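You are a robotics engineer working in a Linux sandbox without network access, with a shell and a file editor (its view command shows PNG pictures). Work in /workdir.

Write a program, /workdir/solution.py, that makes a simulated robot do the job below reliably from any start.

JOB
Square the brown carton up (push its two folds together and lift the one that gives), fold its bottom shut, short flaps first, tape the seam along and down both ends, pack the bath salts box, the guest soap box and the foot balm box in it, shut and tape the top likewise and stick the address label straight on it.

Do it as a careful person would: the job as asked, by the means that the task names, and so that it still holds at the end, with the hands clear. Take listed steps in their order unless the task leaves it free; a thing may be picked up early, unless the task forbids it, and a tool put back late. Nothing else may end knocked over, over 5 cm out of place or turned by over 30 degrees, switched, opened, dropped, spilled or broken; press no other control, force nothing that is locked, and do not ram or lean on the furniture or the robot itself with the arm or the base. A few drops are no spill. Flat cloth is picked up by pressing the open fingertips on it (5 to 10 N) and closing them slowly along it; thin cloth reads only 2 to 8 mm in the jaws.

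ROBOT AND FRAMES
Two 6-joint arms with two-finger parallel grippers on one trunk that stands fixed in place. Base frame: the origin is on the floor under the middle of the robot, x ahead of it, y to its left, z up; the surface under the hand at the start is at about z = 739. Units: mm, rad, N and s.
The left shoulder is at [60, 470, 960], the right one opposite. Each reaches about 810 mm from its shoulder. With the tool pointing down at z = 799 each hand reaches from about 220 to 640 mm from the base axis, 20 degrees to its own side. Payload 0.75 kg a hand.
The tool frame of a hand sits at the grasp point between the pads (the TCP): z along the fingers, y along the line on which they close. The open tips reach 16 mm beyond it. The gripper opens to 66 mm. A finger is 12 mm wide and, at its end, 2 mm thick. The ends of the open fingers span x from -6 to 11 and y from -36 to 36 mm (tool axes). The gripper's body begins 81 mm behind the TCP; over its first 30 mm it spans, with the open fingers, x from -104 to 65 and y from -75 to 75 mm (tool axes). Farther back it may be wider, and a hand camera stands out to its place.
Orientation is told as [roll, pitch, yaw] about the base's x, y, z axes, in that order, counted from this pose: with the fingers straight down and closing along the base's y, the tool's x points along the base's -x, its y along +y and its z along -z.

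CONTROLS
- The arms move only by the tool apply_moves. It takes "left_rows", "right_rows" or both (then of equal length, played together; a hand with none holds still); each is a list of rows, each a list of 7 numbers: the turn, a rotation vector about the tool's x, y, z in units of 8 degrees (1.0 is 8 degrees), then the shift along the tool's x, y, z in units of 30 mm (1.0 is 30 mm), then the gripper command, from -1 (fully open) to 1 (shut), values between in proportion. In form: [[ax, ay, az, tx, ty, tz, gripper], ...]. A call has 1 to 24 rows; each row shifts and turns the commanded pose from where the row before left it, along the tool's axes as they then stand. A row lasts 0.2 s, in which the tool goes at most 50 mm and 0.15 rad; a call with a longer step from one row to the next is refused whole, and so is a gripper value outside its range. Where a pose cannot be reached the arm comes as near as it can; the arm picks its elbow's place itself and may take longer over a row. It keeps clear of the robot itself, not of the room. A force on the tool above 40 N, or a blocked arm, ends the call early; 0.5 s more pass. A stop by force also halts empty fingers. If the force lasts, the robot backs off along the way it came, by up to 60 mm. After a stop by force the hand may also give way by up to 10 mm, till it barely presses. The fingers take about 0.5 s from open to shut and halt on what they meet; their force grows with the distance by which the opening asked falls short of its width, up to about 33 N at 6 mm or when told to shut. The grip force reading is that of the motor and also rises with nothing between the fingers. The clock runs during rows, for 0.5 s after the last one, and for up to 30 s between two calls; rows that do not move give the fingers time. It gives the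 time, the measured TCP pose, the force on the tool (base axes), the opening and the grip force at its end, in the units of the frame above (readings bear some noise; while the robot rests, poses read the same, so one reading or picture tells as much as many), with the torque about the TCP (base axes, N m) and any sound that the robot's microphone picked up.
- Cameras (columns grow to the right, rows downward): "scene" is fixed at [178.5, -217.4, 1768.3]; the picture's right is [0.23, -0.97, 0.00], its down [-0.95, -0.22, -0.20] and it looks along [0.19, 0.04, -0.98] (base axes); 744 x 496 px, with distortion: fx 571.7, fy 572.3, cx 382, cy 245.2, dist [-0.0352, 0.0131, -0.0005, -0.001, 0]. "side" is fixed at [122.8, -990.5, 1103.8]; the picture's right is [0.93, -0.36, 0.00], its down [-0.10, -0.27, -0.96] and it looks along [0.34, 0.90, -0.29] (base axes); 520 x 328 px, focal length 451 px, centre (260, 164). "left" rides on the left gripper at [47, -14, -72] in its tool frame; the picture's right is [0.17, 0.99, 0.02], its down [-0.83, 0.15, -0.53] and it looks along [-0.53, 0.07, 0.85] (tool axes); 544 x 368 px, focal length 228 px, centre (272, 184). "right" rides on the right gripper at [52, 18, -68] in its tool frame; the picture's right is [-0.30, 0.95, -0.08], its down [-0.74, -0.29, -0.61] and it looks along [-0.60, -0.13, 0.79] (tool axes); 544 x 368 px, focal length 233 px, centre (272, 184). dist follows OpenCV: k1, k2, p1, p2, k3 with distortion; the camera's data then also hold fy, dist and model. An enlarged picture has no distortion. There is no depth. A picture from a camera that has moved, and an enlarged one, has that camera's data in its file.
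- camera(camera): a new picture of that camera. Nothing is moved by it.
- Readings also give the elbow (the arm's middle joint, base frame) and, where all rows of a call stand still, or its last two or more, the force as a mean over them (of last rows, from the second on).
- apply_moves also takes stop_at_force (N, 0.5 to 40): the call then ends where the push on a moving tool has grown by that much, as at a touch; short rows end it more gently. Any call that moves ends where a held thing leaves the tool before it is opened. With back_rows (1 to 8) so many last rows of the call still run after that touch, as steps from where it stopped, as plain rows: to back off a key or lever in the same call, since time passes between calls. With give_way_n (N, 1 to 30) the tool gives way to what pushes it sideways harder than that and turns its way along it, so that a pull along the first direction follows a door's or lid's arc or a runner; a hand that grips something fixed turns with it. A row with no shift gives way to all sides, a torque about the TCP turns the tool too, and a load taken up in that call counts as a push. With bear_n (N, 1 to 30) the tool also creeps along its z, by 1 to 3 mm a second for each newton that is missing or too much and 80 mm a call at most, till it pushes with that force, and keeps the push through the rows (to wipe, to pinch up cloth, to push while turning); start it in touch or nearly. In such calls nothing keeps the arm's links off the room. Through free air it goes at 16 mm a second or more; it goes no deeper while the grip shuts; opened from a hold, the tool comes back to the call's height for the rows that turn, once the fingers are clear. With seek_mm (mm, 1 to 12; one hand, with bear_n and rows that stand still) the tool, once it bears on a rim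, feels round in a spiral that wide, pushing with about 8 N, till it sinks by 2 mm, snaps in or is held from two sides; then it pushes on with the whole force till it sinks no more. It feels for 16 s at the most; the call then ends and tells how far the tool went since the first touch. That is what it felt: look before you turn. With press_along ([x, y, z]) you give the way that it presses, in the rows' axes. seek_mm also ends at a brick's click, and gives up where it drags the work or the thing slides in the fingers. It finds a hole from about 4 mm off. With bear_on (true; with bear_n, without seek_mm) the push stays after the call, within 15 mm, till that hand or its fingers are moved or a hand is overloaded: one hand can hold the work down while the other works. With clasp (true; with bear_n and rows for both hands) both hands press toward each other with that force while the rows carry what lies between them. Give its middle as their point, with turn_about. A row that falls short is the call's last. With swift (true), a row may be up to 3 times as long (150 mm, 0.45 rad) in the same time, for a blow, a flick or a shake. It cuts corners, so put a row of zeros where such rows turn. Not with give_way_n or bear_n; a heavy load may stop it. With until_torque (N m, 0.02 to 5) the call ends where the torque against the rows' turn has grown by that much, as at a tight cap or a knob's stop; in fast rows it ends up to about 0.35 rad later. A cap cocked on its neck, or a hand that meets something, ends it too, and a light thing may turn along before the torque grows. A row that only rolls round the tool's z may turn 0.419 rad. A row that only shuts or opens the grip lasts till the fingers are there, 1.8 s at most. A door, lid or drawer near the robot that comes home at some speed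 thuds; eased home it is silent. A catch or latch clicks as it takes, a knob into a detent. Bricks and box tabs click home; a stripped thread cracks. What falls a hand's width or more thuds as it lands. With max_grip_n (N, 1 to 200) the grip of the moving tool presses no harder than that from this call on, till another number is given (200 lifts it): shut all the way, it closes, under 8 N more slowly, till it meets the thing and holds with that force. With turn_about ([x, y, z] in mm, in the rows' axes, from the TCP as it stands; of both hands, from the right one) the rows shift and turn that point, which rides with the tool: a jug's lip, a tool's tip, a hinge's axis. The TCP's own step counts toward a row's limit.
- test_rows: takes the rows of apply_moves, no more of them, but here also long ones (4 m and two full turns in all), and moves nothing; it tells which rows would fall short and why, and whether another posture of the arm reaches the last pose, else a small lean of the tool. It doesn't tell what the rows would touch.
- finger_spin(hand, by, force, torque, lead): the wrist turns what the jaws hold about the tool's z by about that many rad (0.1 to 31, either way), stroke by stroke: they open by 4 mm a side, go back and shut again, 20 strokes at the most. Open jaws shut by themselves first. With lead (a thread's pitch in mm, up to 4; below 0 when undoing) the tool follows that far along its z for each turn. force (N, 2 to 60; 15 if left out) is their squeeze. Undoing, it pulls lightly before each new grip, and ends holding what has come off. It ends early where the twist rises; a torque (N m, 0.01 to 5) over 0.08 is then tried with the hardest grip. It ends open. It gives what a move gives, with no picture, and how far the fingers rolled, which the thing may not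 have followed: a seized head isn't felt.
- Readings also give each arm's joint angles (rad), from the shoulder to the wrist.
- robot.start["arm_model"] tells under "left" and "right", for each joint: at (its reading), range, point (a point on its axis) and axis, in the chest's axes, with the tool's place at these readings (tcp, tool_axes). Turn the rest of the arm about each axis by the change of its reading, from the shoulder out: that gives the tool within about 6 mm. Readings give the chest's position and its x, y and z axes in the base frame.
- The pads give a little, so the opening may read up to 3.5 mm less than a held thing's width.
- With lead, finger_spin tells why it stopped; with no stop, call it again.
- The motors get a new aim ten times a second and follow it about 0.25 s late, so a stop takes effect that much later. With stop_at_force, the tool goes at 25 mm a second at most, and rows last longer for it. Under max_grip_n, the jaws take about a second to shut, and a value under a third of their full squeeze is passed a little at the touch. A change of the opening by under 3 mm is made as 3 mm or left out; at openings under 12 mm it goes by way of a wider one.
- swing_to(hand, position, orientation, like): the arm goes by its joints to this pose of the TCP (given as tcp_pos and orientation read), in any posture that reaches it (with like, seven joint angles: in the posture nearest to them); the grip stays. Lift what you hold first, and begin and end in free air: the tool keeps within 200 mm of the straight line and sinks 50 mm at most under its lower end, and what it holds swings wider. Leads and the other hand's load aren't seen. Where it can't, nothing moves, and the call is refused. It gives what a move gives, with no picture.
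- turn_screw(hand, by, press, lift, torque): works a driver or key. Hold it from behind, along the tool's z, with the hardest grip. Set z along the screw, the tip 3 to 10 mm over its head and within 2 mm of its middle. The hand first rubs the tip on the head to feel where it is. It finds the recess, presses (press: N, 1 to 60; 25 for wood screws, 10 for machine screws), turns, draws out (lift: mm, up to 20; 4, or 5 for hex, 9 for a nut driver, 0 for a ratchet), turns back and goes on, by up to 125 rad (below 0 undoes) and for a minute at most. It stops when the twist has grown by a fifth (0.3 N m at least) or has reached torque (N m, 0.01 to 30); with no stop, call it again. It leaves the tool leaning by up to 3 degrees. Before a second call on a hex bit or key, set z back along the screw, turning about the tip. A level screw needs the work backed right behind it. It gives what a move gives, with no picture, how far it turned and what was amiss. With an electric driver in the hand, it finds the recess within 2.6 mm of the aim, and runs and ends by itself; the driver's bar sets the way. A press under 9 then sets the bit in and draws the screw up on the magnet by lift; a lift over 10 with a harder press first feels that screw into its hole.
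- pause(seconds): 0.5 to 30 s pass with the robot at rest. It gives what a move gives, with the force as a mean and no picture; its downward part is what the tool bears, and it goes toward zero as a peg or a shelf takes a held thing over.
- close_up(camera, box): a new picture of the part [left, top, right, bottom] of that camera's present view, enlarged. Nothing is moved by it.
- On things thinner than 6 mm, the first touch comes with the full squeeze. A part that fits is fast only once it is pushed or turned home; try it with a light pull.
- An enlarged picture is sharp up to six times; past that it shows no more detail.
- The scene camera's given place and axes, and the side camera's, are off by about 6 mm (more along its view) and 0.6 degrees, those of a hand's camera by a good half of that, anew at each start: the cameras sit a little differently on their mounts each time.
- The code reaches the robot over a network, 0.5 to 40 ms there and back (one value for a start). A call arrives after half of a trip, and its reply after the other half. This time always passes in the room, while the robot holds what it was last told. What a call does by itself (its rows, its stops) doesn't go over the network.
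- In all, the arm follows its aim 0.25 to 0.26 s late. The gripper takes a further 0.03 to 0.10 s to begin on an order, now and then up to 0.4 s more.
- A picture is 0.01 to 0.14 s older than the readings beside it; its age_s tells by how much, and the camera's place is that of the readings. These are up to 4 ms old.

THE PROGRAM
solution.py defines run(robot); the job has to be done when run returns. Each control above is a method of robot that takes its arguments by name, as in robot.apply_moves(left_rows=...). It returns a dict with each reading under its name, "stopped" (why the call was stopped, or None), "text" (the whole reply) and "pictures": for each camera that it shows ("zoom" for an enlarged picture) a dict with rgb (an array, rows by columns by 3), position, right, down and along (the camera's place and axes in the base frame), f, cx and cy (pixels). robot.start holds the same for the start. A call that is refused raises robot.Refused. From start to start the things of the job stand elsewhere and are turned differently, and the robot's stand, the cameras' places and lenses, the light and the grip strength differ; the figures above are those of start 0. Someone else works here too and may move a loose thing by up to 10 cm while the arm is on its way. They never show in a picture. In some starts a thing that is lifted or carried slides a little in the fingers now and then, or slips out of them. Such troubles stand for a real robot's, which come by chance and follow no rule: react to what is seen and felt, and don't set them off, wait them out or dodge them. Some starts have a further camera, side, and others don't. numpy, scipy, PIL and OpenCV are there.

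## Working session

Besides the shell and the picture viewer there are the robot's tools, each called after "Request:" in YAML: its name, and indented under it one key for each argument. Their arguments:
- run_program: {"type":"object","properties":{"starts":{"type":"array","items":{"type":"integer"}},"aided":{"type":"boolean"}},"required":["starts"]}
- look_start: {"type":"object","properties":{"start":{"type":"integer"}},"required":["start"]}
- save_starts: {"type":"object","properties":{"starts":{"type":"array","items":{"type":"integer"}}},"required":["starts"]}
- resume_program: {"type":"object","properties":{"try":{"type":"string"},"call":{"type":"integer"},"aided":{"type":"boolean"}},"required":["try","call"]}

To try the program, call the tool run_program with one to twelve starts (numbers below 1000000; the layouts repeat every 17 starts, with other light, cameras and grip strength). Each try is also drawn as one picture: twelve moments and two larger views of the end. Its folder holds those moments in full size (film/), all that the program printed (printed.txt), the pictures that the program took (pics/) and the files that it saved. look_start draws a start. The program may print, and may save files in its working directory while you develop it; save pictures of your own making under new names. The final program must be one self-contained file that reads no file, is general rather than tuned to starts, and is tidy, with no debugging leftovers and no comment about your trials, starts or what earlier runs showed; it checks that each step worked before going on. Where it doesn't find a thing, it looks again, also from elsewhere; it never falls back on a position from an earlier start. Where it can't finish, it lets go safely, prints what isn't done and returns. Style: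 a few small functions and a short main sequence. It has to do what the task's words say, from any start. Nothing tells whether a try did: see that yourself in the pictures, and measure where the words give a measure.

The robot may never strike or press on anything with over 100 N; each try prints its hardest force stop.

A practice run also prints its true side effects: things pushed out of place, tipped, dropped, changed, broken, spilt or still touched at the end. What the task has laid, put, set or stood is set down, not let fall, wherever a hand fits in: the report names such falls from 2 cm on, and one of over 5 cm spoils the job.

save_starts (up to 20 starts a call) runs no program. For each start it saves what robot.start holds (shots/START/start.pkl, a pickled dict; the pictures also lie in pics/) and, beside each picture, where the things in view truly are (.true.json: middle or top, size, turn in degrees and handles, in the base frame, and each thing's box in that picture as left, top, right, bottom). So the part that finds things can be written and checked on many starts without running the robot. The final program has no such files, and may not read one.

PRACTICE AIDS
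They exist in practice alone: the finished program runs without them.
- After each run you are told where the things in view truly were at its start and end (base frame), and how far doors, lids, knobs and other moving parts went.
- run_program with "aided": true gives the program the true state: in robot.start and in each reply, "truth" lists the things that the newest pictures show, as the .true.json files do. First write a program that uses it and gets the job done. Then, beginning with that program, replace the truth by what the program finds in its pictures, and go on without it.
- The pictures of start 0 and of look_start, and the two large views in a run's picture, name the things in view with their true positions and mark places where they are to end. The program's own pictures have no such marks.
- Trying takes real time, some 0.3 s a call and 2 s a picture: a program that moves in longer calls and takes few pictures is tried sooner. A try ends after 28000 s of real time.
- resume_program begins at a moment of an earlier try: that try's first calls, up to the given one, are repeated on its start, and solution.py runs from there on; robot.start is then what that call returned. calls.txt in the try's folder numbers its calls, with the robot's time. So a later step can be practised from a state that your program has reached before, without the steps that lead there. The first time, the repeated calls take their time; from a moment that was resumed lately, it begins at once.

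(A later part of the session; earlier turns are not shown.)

```bash
cd /workdir && wc -l src/*.py && ls runs | tail -12
```

```text
  179 src/a1_geom.py
   49 src/a2_solids.py
  198 src/b_arms.py
  179 src/c1_sight.py
   39 src/c2_carton.py
  157 src/c3_find.py
   67 src/d_calibrate.py
   98 src/e_cell.py
   89 src/f_boxes.py
  220 src/g_square.py
  183 src/h_flaps.py
  192 src/i_tape.py
   43 src/j_flip.py
   61 src/k_pack.py
  102 src/l_label.py
   80 src/m_main.py
 1936 total
093_start5
094_start5
095_start5
096_start5
097_start17
097_start19
097_start21
097_start23
097_start25
097_start28
097_start29
097_start32
```

```bash
cd /workdir && cat src/a1_geom.py src/a2_solids.py src/b_arms.py
```

```text
import collections
import contextlib
import itertools
import re

import cv2
import numpy as np
from scipy import ndimage, optimize
from scipy.spatial.transform import Rotation

X, Y, Z = np.eye(3)
HANDS = ("left", "right")


class Failed(Exception):
    """A step of the job could not be done."""


# ---------------------------------------------------------------- geometry (mm, degrees)

def turn(axis, degrees):
    return Rotation.from_rotvec(np.radians(degrees) * np.asarray(axis, float)).as_matrix()


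def rotvec(R):
    return np.degrees(Rotation.from_matrix(R).as_rotvec())


def norm(v):
    return float(np.linalg.norm(v))


def unit(v):
    return np.asarray(v, float) / norm(v)


def sin(degrees):
    return np.sin(np.radians(degrees))


def cos(degrees):
    return np.cos(np.radians(degrees))


def heading(degrees):
    return np.array([cos(degrees), sin(degrees), 0.0])


def bearing(v):
    return float(np.degrees(np.arctan2(v[1], v[0])))


def wrap(degrees, period=360):
    return (degrees + period / 2) % period - period / 2


def leaning(toward, tilt, roll=0):
    """Tool axes with the fingers tilted from straight down toward a level direction."""
    z = sin(tilt) * toward - cos(tilt) * Z
    x = -cos(tilt) * toward - sin(tilt) * Z
    return np.column_stack([x, np.cross(z, x), z]) @ turn(Z, roll)


def tips_at(point, R):
    """The tool pose that puts the fingertips on a point."""
    return np.asarray(point, float) - R @ TIP, R


def shifted(pose, by):
    return pose[0] + by, pose[1]


def between(a, b, t):
    return a[0] + t * (b[0] - a[0]), a[1] @ turn(rotvec(a[1].T @ b[1]), t)


# ---------------------------------------------------------------- the arms' kinematics

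TIP = np.array([2.5, 0, 16])
SHOULDER = {"left": np.array([60.0, 470, 960]), "right": np.array([60.0, -470, 960])}
LIMITS = np.array([[-175, 175], [-104, 70], [2, 178], [-175, 175], [-105, 126], [-175, 175]])


def about_y(a):
    return np.array([[cos(a), 0, sin(a)], [0, 1, 0], [-sin(a), 0, cos(a)]])


def about_z(a):
    return np.array([[cos(a), -sin(a), 0], [sin(a), cos(a), 0], [0, 0, 1]])


def outward(hand, point):
    """The level direction from a shoulder to a point."""
    return heading(bearing(point - SHOULDER[hand]))


def forward(hand, q):
    upper = about_z(q[0]) @ about_y(q[1])
    lower = upper @ about_y(q[2])
    R = lower @ about_z(q[3]) @ about_y(q[4]) @ about_z(q[5])
    return SHOULDER[hand] + upper @ [60, 0, 300] + 300 * lower[:, 2] + 200 * R[:, 2], R


def postures(hand, pose):
    """Both sets of joint angles that give a tool pose; none where it is too far."""
    d = pose[0] - 200 * pose[1][:, 2] - SHOULDER[hand]
    upper, crook = np.hypot(60, 300), bearing([300, 60])
    if norm(d) > 598:
        return []
    bend = np.degrees(np.arccos(max(-1, (d @ d - upper ** 2 - 300 ** 2) / (600 * upper))))
    lift = bearing([d[2], norm(d[:2])]) - bearing([upper + 300 * cos(bend), 300 * sin(bend)]) - crook
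    M = (about_z(bearing(d)) @ about_y(lift + bend + crook)).T @ pose[1]
    nod = np.degrees(np.arccos(np.clip(M[2, 2], -1, 1)))
    return [np.array([bearing(d), lift, bend + crook, bearing(s * M[:2, 2]), s * nod,
                      bearing([-s * M[2, 0], s * M[2, 1]])]) for s in (1, -1)]


def stretch(hand, pose):
    """How far the wrist is from the shoulder."""
    return norm(pose[0] - 200 * pose[1][:, 2] - SHOULDER[hand])


def eased(hand, pose, length=580):
    """A pose, leaned about its fingertips as far as the arm's length asks for."""
    for tilt in range(0, 70, 2):
        leaned = tips_at(pose[0] + pose[1] @ TIP, turn(np.cross(outward(hand, pose[0]), Z), tilt) @ pose[1])
        if stretch(hand, leaned) < length:
            break
    return leaned


def nearest(hand, pose, q):
    """The joint angles for a pose that lie nearest to q; None where it is too far."""
    return min((q + wrap(o - q) for o in postures(hand, pose)), key=lambda o: norm(o - q), default=None)


def nudged(hand, pose, q, by):
    """Where a pose that rides on the hand gets to when the joints turn on from q."""
    (p0, R0), (p1, R1) = forward(hand, q), forward(hand, q + by)
    return p1 + R1 @ R0.T @ (pose[0] - p0), R1 @ R0.T @ pose[1]


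def leeway(q):
    """Degrees left to the nearest joint limit, or to a wrist too straight to steer."""
    return float(min(*(q - LIMITS[:, 0]), *(LIMITS[:, 1] - q), abs(q[4]) - 12))


def follow(hand, q, path):
    """The joint angles at the end of a path begun at q, and the least leeway on it."""
    least, a = leeway(q), forward(hand, q)
    for b in path:
        n = int(max(norm(b[0] - a[0]) / 20, norm(rotvec(a[1].T @ b[1])) / 6)) + 1
        for k in range(1, n + 1):
            q = nearest(hand, between(a, b, k / n), q)
            if q is None:
                return q, -180
            least = min(least, leeway(q))
        a = b
    return q, least


def best_posture(hand, path):
    """The posture in which to begin a path, and the leeway that it keeps."""
    rated = [(q, follow(hand, q, path[1:])[1]) for q in postures(hand, path[0])]
    return max(rated, key=lambda r: min(r[1], 25) - abs(r[0][3]) / 30, default=(None, -180))


def place_with_wrist(hand, q, point):
    """Joint angles that bring the tool to a point with the wrist joints as in q."""
    q = q.copy()
    for _ in range(8):
        p = forward(hand, q)[0]
        if norm(point - p) < 0.1:
            break
        J = np.column_stack([forward(hand, q + e)[0] - p for e in 0.1 * np.eye(6)[:3]]) * 10
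        q[:3] += np.clip(np.linalg.solve(J.T @ J + 0.01 * np.eye(3), J.T @ (point - p)), -10, 10)
        q[2] = np.clip(q[2], 30, 170)
    return q


# ---------------------------------------------------------------- solids, as lists of blocks

def block(origin, R, low, high):
    low, high = np.asarray(low, float), np.asarray(high, float)
    return origin + R @ (low + high) / 2, R, np.abs(high - low) / 2


def finger_blocks(pose, width):
    slices = (4, 16, 8, 5), (-14, 4, 14, 11), (-34, -14, 21, 18), (-75, -34, 29, 22)
    return [block(*pose, [-x, s * width / 2, low], [x, s * (width / 2 + y), high])
            for low, high, x, y in slices for s in (1, -1)]


def body_blocks(hand, pose):
    """The gripper's body with its cameras, the wrist and the forearm."""
    parts = (([-30, -75, -100], [30, 75, -77]), ([-112, -26, -138], [15, 26, -95]),
             ([15, -28, -90], [68, 28, -64]), ([-36, -36, -225], [36, 36, -125]))
    blocks = [block(*pose, *part) for part in parts]
    for q in postures(hand, pose)[:1]:
        blocks.append(block(pose[0] - 200 * pose[1][:, 2], about_z(q[0]) @ about_y(q[1] + q[2]),
                            [-30, -30, -300], [30, 30, 20]))
    return blocks


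def gaps(some, others):
    """How far each block is at least from each of the others; below 0 they overlap."""
    ca, Ra, ha = (np.array(v)[:, None] for v in zip(*some))
    cb, Rb, hb = (np.array(v)[None] for v in zip(*others))
    A, B = np.broadcast_arrays(Ra.swapaxes(-1, -2), Rb.swapaxes(-1, -2))
    across = np.cross(A[:, :, :, None], B[:, :, None]).reshape(*A.shape[:2], 9, 3) + 1e-9
    axes = np.concatenate([A, B, across / np.linalg.norm(across, axis=-1, keepdims=True)], axis=2)
    spans = sum((np.abs(axes @ R) * h[:, :, None]).sum(-1) for R, h in ((Ra, ha), (Rb, hb)))
    return (np.abs((axes * (ca - cb)[:, :, None]).sum(-1)) - spans).max(-1)


def hand_blocks(hand, pose, width=66):
    return finger_blocks(pose, width) + body_blocks(hand, pose)


def gap(some, others):
    return float(gaps(some, others).min()) if some and others else np.inf


def corners(blocks):
    return np.array([c + R @ (h * s) for c, R, h in blocks for s in itertools.product((1, -1), repeat=3)])


TRUNK = [block(np.zeros(3), np.eye(3), [-200, -600, 600], [175, 600, 830])]


# ---------------------------------------------------------------- moving

DOWN = np.diag([-1.0, 1, -1])
STIFFNESS = np.array([43, 265, 227, 60, 37, 10.4])


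class Arms:
    """Moves the two hands and keeps the books on what they were last told."""

    def __init__(self, robot):
        self.robot, self.now, self.sounds = robot, robot.start, []
        self.grip, self.push = {h: -1.0 for h in HANDS}, {h: 0 * Z for h in HANDS}
        self.offsets = {h: np.zeros(6) for h in HANDS}
        self.aim, self.sent, self.rising, self.unsure = {}, {}, {}, set()
        self.take_stock(*HANDS)

    def call(self, control, **arguments):
        reply = getattr(self.robot, control)(**arguments)
        if "left_tcp_pos" in reply:
            self.now = reply
        self.sounds += re.findall(r"rip|snap|thud", " ".join(re.findall(r"heard.*", reply["text"])))
        return reply

    def take_stock(self, *hands):
        for hand in hands:
            self.aim[hand], self.rising[hand] = self.pose(hand), 0
            self.sent[hand] = self.as_read(hand, [self.aim[hand]])[0]
        self.unsure.update(hands)

    def reading(self, hand):
        R = Rotation.from_euler("xyz", self.now[hand + "_orientation"]).as_matrix()
        return np.array(self.now[hand + "_tcp_pos"]), R @ DOWN

    def joints(self, hand):
        q = np.degrees(self.now[hand + "_joint angles"])[[0, 1, 3, 4, 5, 6]]
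        return q * ([-1, 1, 1, -1, 1, -1] if hand == "left" else 1) + self.offsets[hand]

    def pose(self, hand):
        return nudged(hand, self.reading(hand), self.joints(hand) - self.offsets[hand], self.offsets[hand])

    def tips(self, hand):
        p, R = self.pose(hand)
        return p + R @ TIP

    def width(self, hand):
        return self.now[hand + "_grip_width"]

    def as_read(self, hand, way):
        """What the arm has to be told in order to go truly through these poses."""
        joints, told = [self.joints(hand)], []
        for pose in [self.aim[hand]] + way:
            joints.append(joints[-1] if (q := nearest(hand, pose, joints[-1])) is None else q)
        for pose, before, q in zip(way, joints[1:], joints[2:]):
            self.rising[hand] = np.clip(self.rising[hand] + (before - q) / 0.15, 0, 1)
            lead = friction_lead(hand, q, self.rising[hand], self.push[hand][2]) + force_lead(hand, q, self.push[hand])
            told.append(nudged(hand, pose, q, lead - self.offsets[hand]))
        return told

    def play(self, ways, **options):
        """Send lists of poses, a row for each. Tells whether all of them were run."""
        count = max(map(len, ways.values()))
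        told = {h: [self.sent[h]] + self.as_read(h, w + w[-1:] * (count - len(w))) for h, w in ways.items()}
        parts = [max(row_count(w[i], w[i + 1], 49, 8.5) for w in told.values()) for i in range(count)]
        told = {h: w[:1] + [between(a, b, (k + 1) / n) for a, b, n in zip(w, w[1:], parts) for k in range(n)]
                for h, w in told.items()}
        for i in range(0, sum(parts), 24):
            rows = {h + "_rows": [np.r_[rotvec(a[1].T @ b[1]) / 8, a[1].T @ (b[0] - a[0]) / 30, self.grip[h]].tolist()
                                  for a, b in zip(w[i:i + 24], w[i + 1:])] for h, w in told.items()}
            reply = self.call("apply_moves", **rows, **options)
            short = re.search(r"(left|right) hand out of reach.*?row (\d+)", reply["text"])
            self.sent.update({h: w[i + int(short[2]) if short else min(i + 24, sum(parts))] for h, w in told.items()})
            if reply["stopped"] or short:
                self.aim.update({h: self.pose(h) for h in ways})
                self.take_stock(*(HANDS if reply["stopped"] else [short[1]]))
                return False
        self.aim.update({h: w[-1] for h, w in ways.items()})
        if "bear_n" in options:
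            self.take_stock(*ways)
        return True

    def move(self, left=None, right=None, speed=150, rest=0, **options):
        """Take one hand or both in straight lines through a pose or a list of poses."""
        paths = as_paths(left, right)
        ways = {h: [self.aim[h]] for h in paths}
        for i in range(max(map(len, paths.values()))):
            legs = {h: (ways[h][-1], p[min(i, len(p) - 1)]) for h, p in paths.items()}
            n = max(row_count(a, b, speed / 5, min(8, speed / 15)) for a, b in legs.values())
            for h, (a, b) in legs.items():
                ways[h] += [between(a, b, k / n) for k in range(1, n + 1)]
        return self.play({h: w[1:] + w[-1:] * rest for h, w in ways.items()}, **options)

    def shift(self, left=None, right=None, **options):
        return self.move(**{h: shifted(self.aim[h], by) for h, by in zip(HANDS, (left, right))
                            if by is not None}, **options)

    def settle(self, left=None, right=None, within=2.0, pressing=np.zeros(3), tries=4, **options):
        """Aim past what the soft joints leave undone till the hands are as wanted, but for the way they press."""
        goals = {h: p[0] for h, p in as_paths(left, right).items()}
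        for _ in range(tries):
            lags = {h: (np.eye(3) - np.outer(pressing, pressing)) @ (p - self.pose(h)[0]) for h, (p, _) in goals.items()}
            fixes = {h: (self.aim[h][0] + lag * min(1, 25 / norm(lag)), goals[h][1] @ self.pose(h)[1].T @ self.aim[h][1])
                     for h, lag in lags.items() if norm(lag) > within}
            if not fixes or not self.move(**fixes, **options):
                break

    def arrive(self, left=None, right=None, within=2.0, **options):
        """Move, and settle on the last poses."""
        if not self.move(left, right, **options):
            raise Failed("an arm was stopped on its way")
        self.settle(**{h: path[-1] for h, path in as_paths(left, right).items()}, within=within)

    def leading(self, hand, pose):
        """A pose plus the lead by which the aim now runs ahead of the hand."""
        p, R = self.pose(hand)
        return pose[0] + self.aim[hand][0] - p, self.aim[hand][1] @ R.T @ pose[1]

    def track(self, left=None, right=None, speed=100):
        """Follow paths under load, pose by pose, making up for what the joints give."""
        paths = as_paths(left, right)
        return all(self.move(**{h: self.leading(h, pose) for h, pose in zip(paths, poses)}, speed=speed)
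                   for poses in zip(*paths.values()))

    def bear(self, hand, force):
        """Press straight down where the hand touches, or with 0 stop doing so."""
        before = self.push[hand]
        for share in 0.5, 1:
            self.push[hand] = before + share * (-force * Z - before)
            self.play({hand: [self.aim[hand]] * 2})

    def jaws(self, rest=3, force=200, **widths):
        self.grip.update({h: 1 - w / 33 for h, w in widths.items()})
        return self.play({h: [self.aim[h]] * (1 + rest) for h in widths}, max_grip_n=force)

    def reach(self, left=None, right=None, height=1060, **widths):
        """Go through free air to where paths begin, in postures that suit the whole paths."""
        self.grip.update({h[:-6]: 1 - w / 33 for h, w in widths.items()})
        goals = {h: best_posture(h, path) for h, path in as_paths(left, right).items()}
        if min(room for _, room in goals.values()) < 0:
            raise Failed("a place is out of reach")
        if not any(self.play({h: swing(h, self.joints(h), q, height, 0.5 if self.push[h].any() else 1) + [forward(h, q)] * 2
                               for h, (q, _) in goals.items()}) for _ in range(3)):
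            raise Failed("an arm was stopped on its way")
        for hand in self.unsure & set(goals):
            p, R = self.sent[hand]
            with contextlib.suppress(self.robot.Refused):
                self.call("swing_to", hand=hand, position=p.tolist(), like=list(self.now[hand + "_joint angles"]),
                          orientation=Rotation.from_matrix(R @ DOWN).as_euler("xyz").tolist())
                self.unsure.remove(hand)


def friction_lead(hand, q, rising, load):
    """Degrees by which the joints' aims have to run ahead, by what they bear and the way that each last turned."""
    elbow = 60 * cos(q[1]) + 300 * sin(q[1])
    levers = elbow + 300 * sin(q[1] + q[2]) + (forward(hand, q)[0] - SHOULDER[hand]) @ heading(q[0]) / 2
    strain = np.array([1, (levers + elbow) / 1000, (levers - 1.5 * elbow) / 450, 1, 1, 1])
    return (strain * ([0.12, -0.35, 0.05, 0.1, 0.12, 0.1] - rising * [0.24, 1.65, 0.7, 0.2, 0.4, 0.2])
            - load * rising * [0, 0.1, 0, 0, 0, 0])


def force_lead(hand, q, force):
    """Degrees by which the soft joints' aims have to run ahead for the hand to exert a force."""
    levers = np.array([forward(hand, q + e)[0] - forward(hand, q - e)[0] for e in np.eye(6) / 2]) if force.any() else np.zeros((6, 3))
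    return np.degrees(np.degrees(levers) @ force / 1000 / STIFFNESS)


def swing(hand, q, goal, height, pace):
    """Poses that lead up, across and down from one posture to another, turning the wrist while high."""
    way, ends = [q], [forward(hand, q)[0], forward(hand, goal)[0]]
    high = [SHOULDER[hand] + outward(hand, p) * np.clip(norm((p - SHOULDER[hand])[:2]), 330, 500)
            + Z * (max(height, p[2]) - SHOULDER[hand][2]) for p in ends]
    for point, wrist in (high[0], q[3:]), (high[1], goal[3:]), (ends[1], goal[3:]):
        p, w = forward(hand, q)[0], q[3:].copy()
        steps = np.linspace(0, 1, int(max(norm(point - p) / 10, np.abs(wrist - w).sum() / 3)) + 2)[1:]
        steerable = np.cumsum((np.abs(w[1] + steps * (wrist[1] - w[1])) > 20) + 0.001)
        for t, twist in zip(steps, steerable / steerable[-1]):
            q = place_with_wrist(hand, np.r_[q[:3], w + [twist, t, t] * (wrist - w)], p + t * (point - p))
            way.append(q)
    return thinned(hand, way + [goal], pace)


def as_paths(left, right):
    return {h: [p] if isinstance(p, tuple) else list(p) for h, p in zip(HANDS, (left, right)) if p is not None}


def thinned(hand, way, pace):
    """As few poses of a fine joint path as a row's limits allow."""
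    kept = way[:1]
    for q, ahead in zip(way, way[1:]):
        if row_count(forward(hand, kept[-1]), forward(hand, ahead), 46 * pace, 8 * pace) > 1 or np.abs(ahead - kept[-1]).max() > 14 * pace:
            kept.append(q)
    return [forward(hand, q) for q in kept[1:] + way[-1:]]


def row_count(a, b, step, angle):
    return int(max(norm(b[0] - a[0]) / step, norm(rotvec(a[1].T @ b[1])) / angle)) + 1
```

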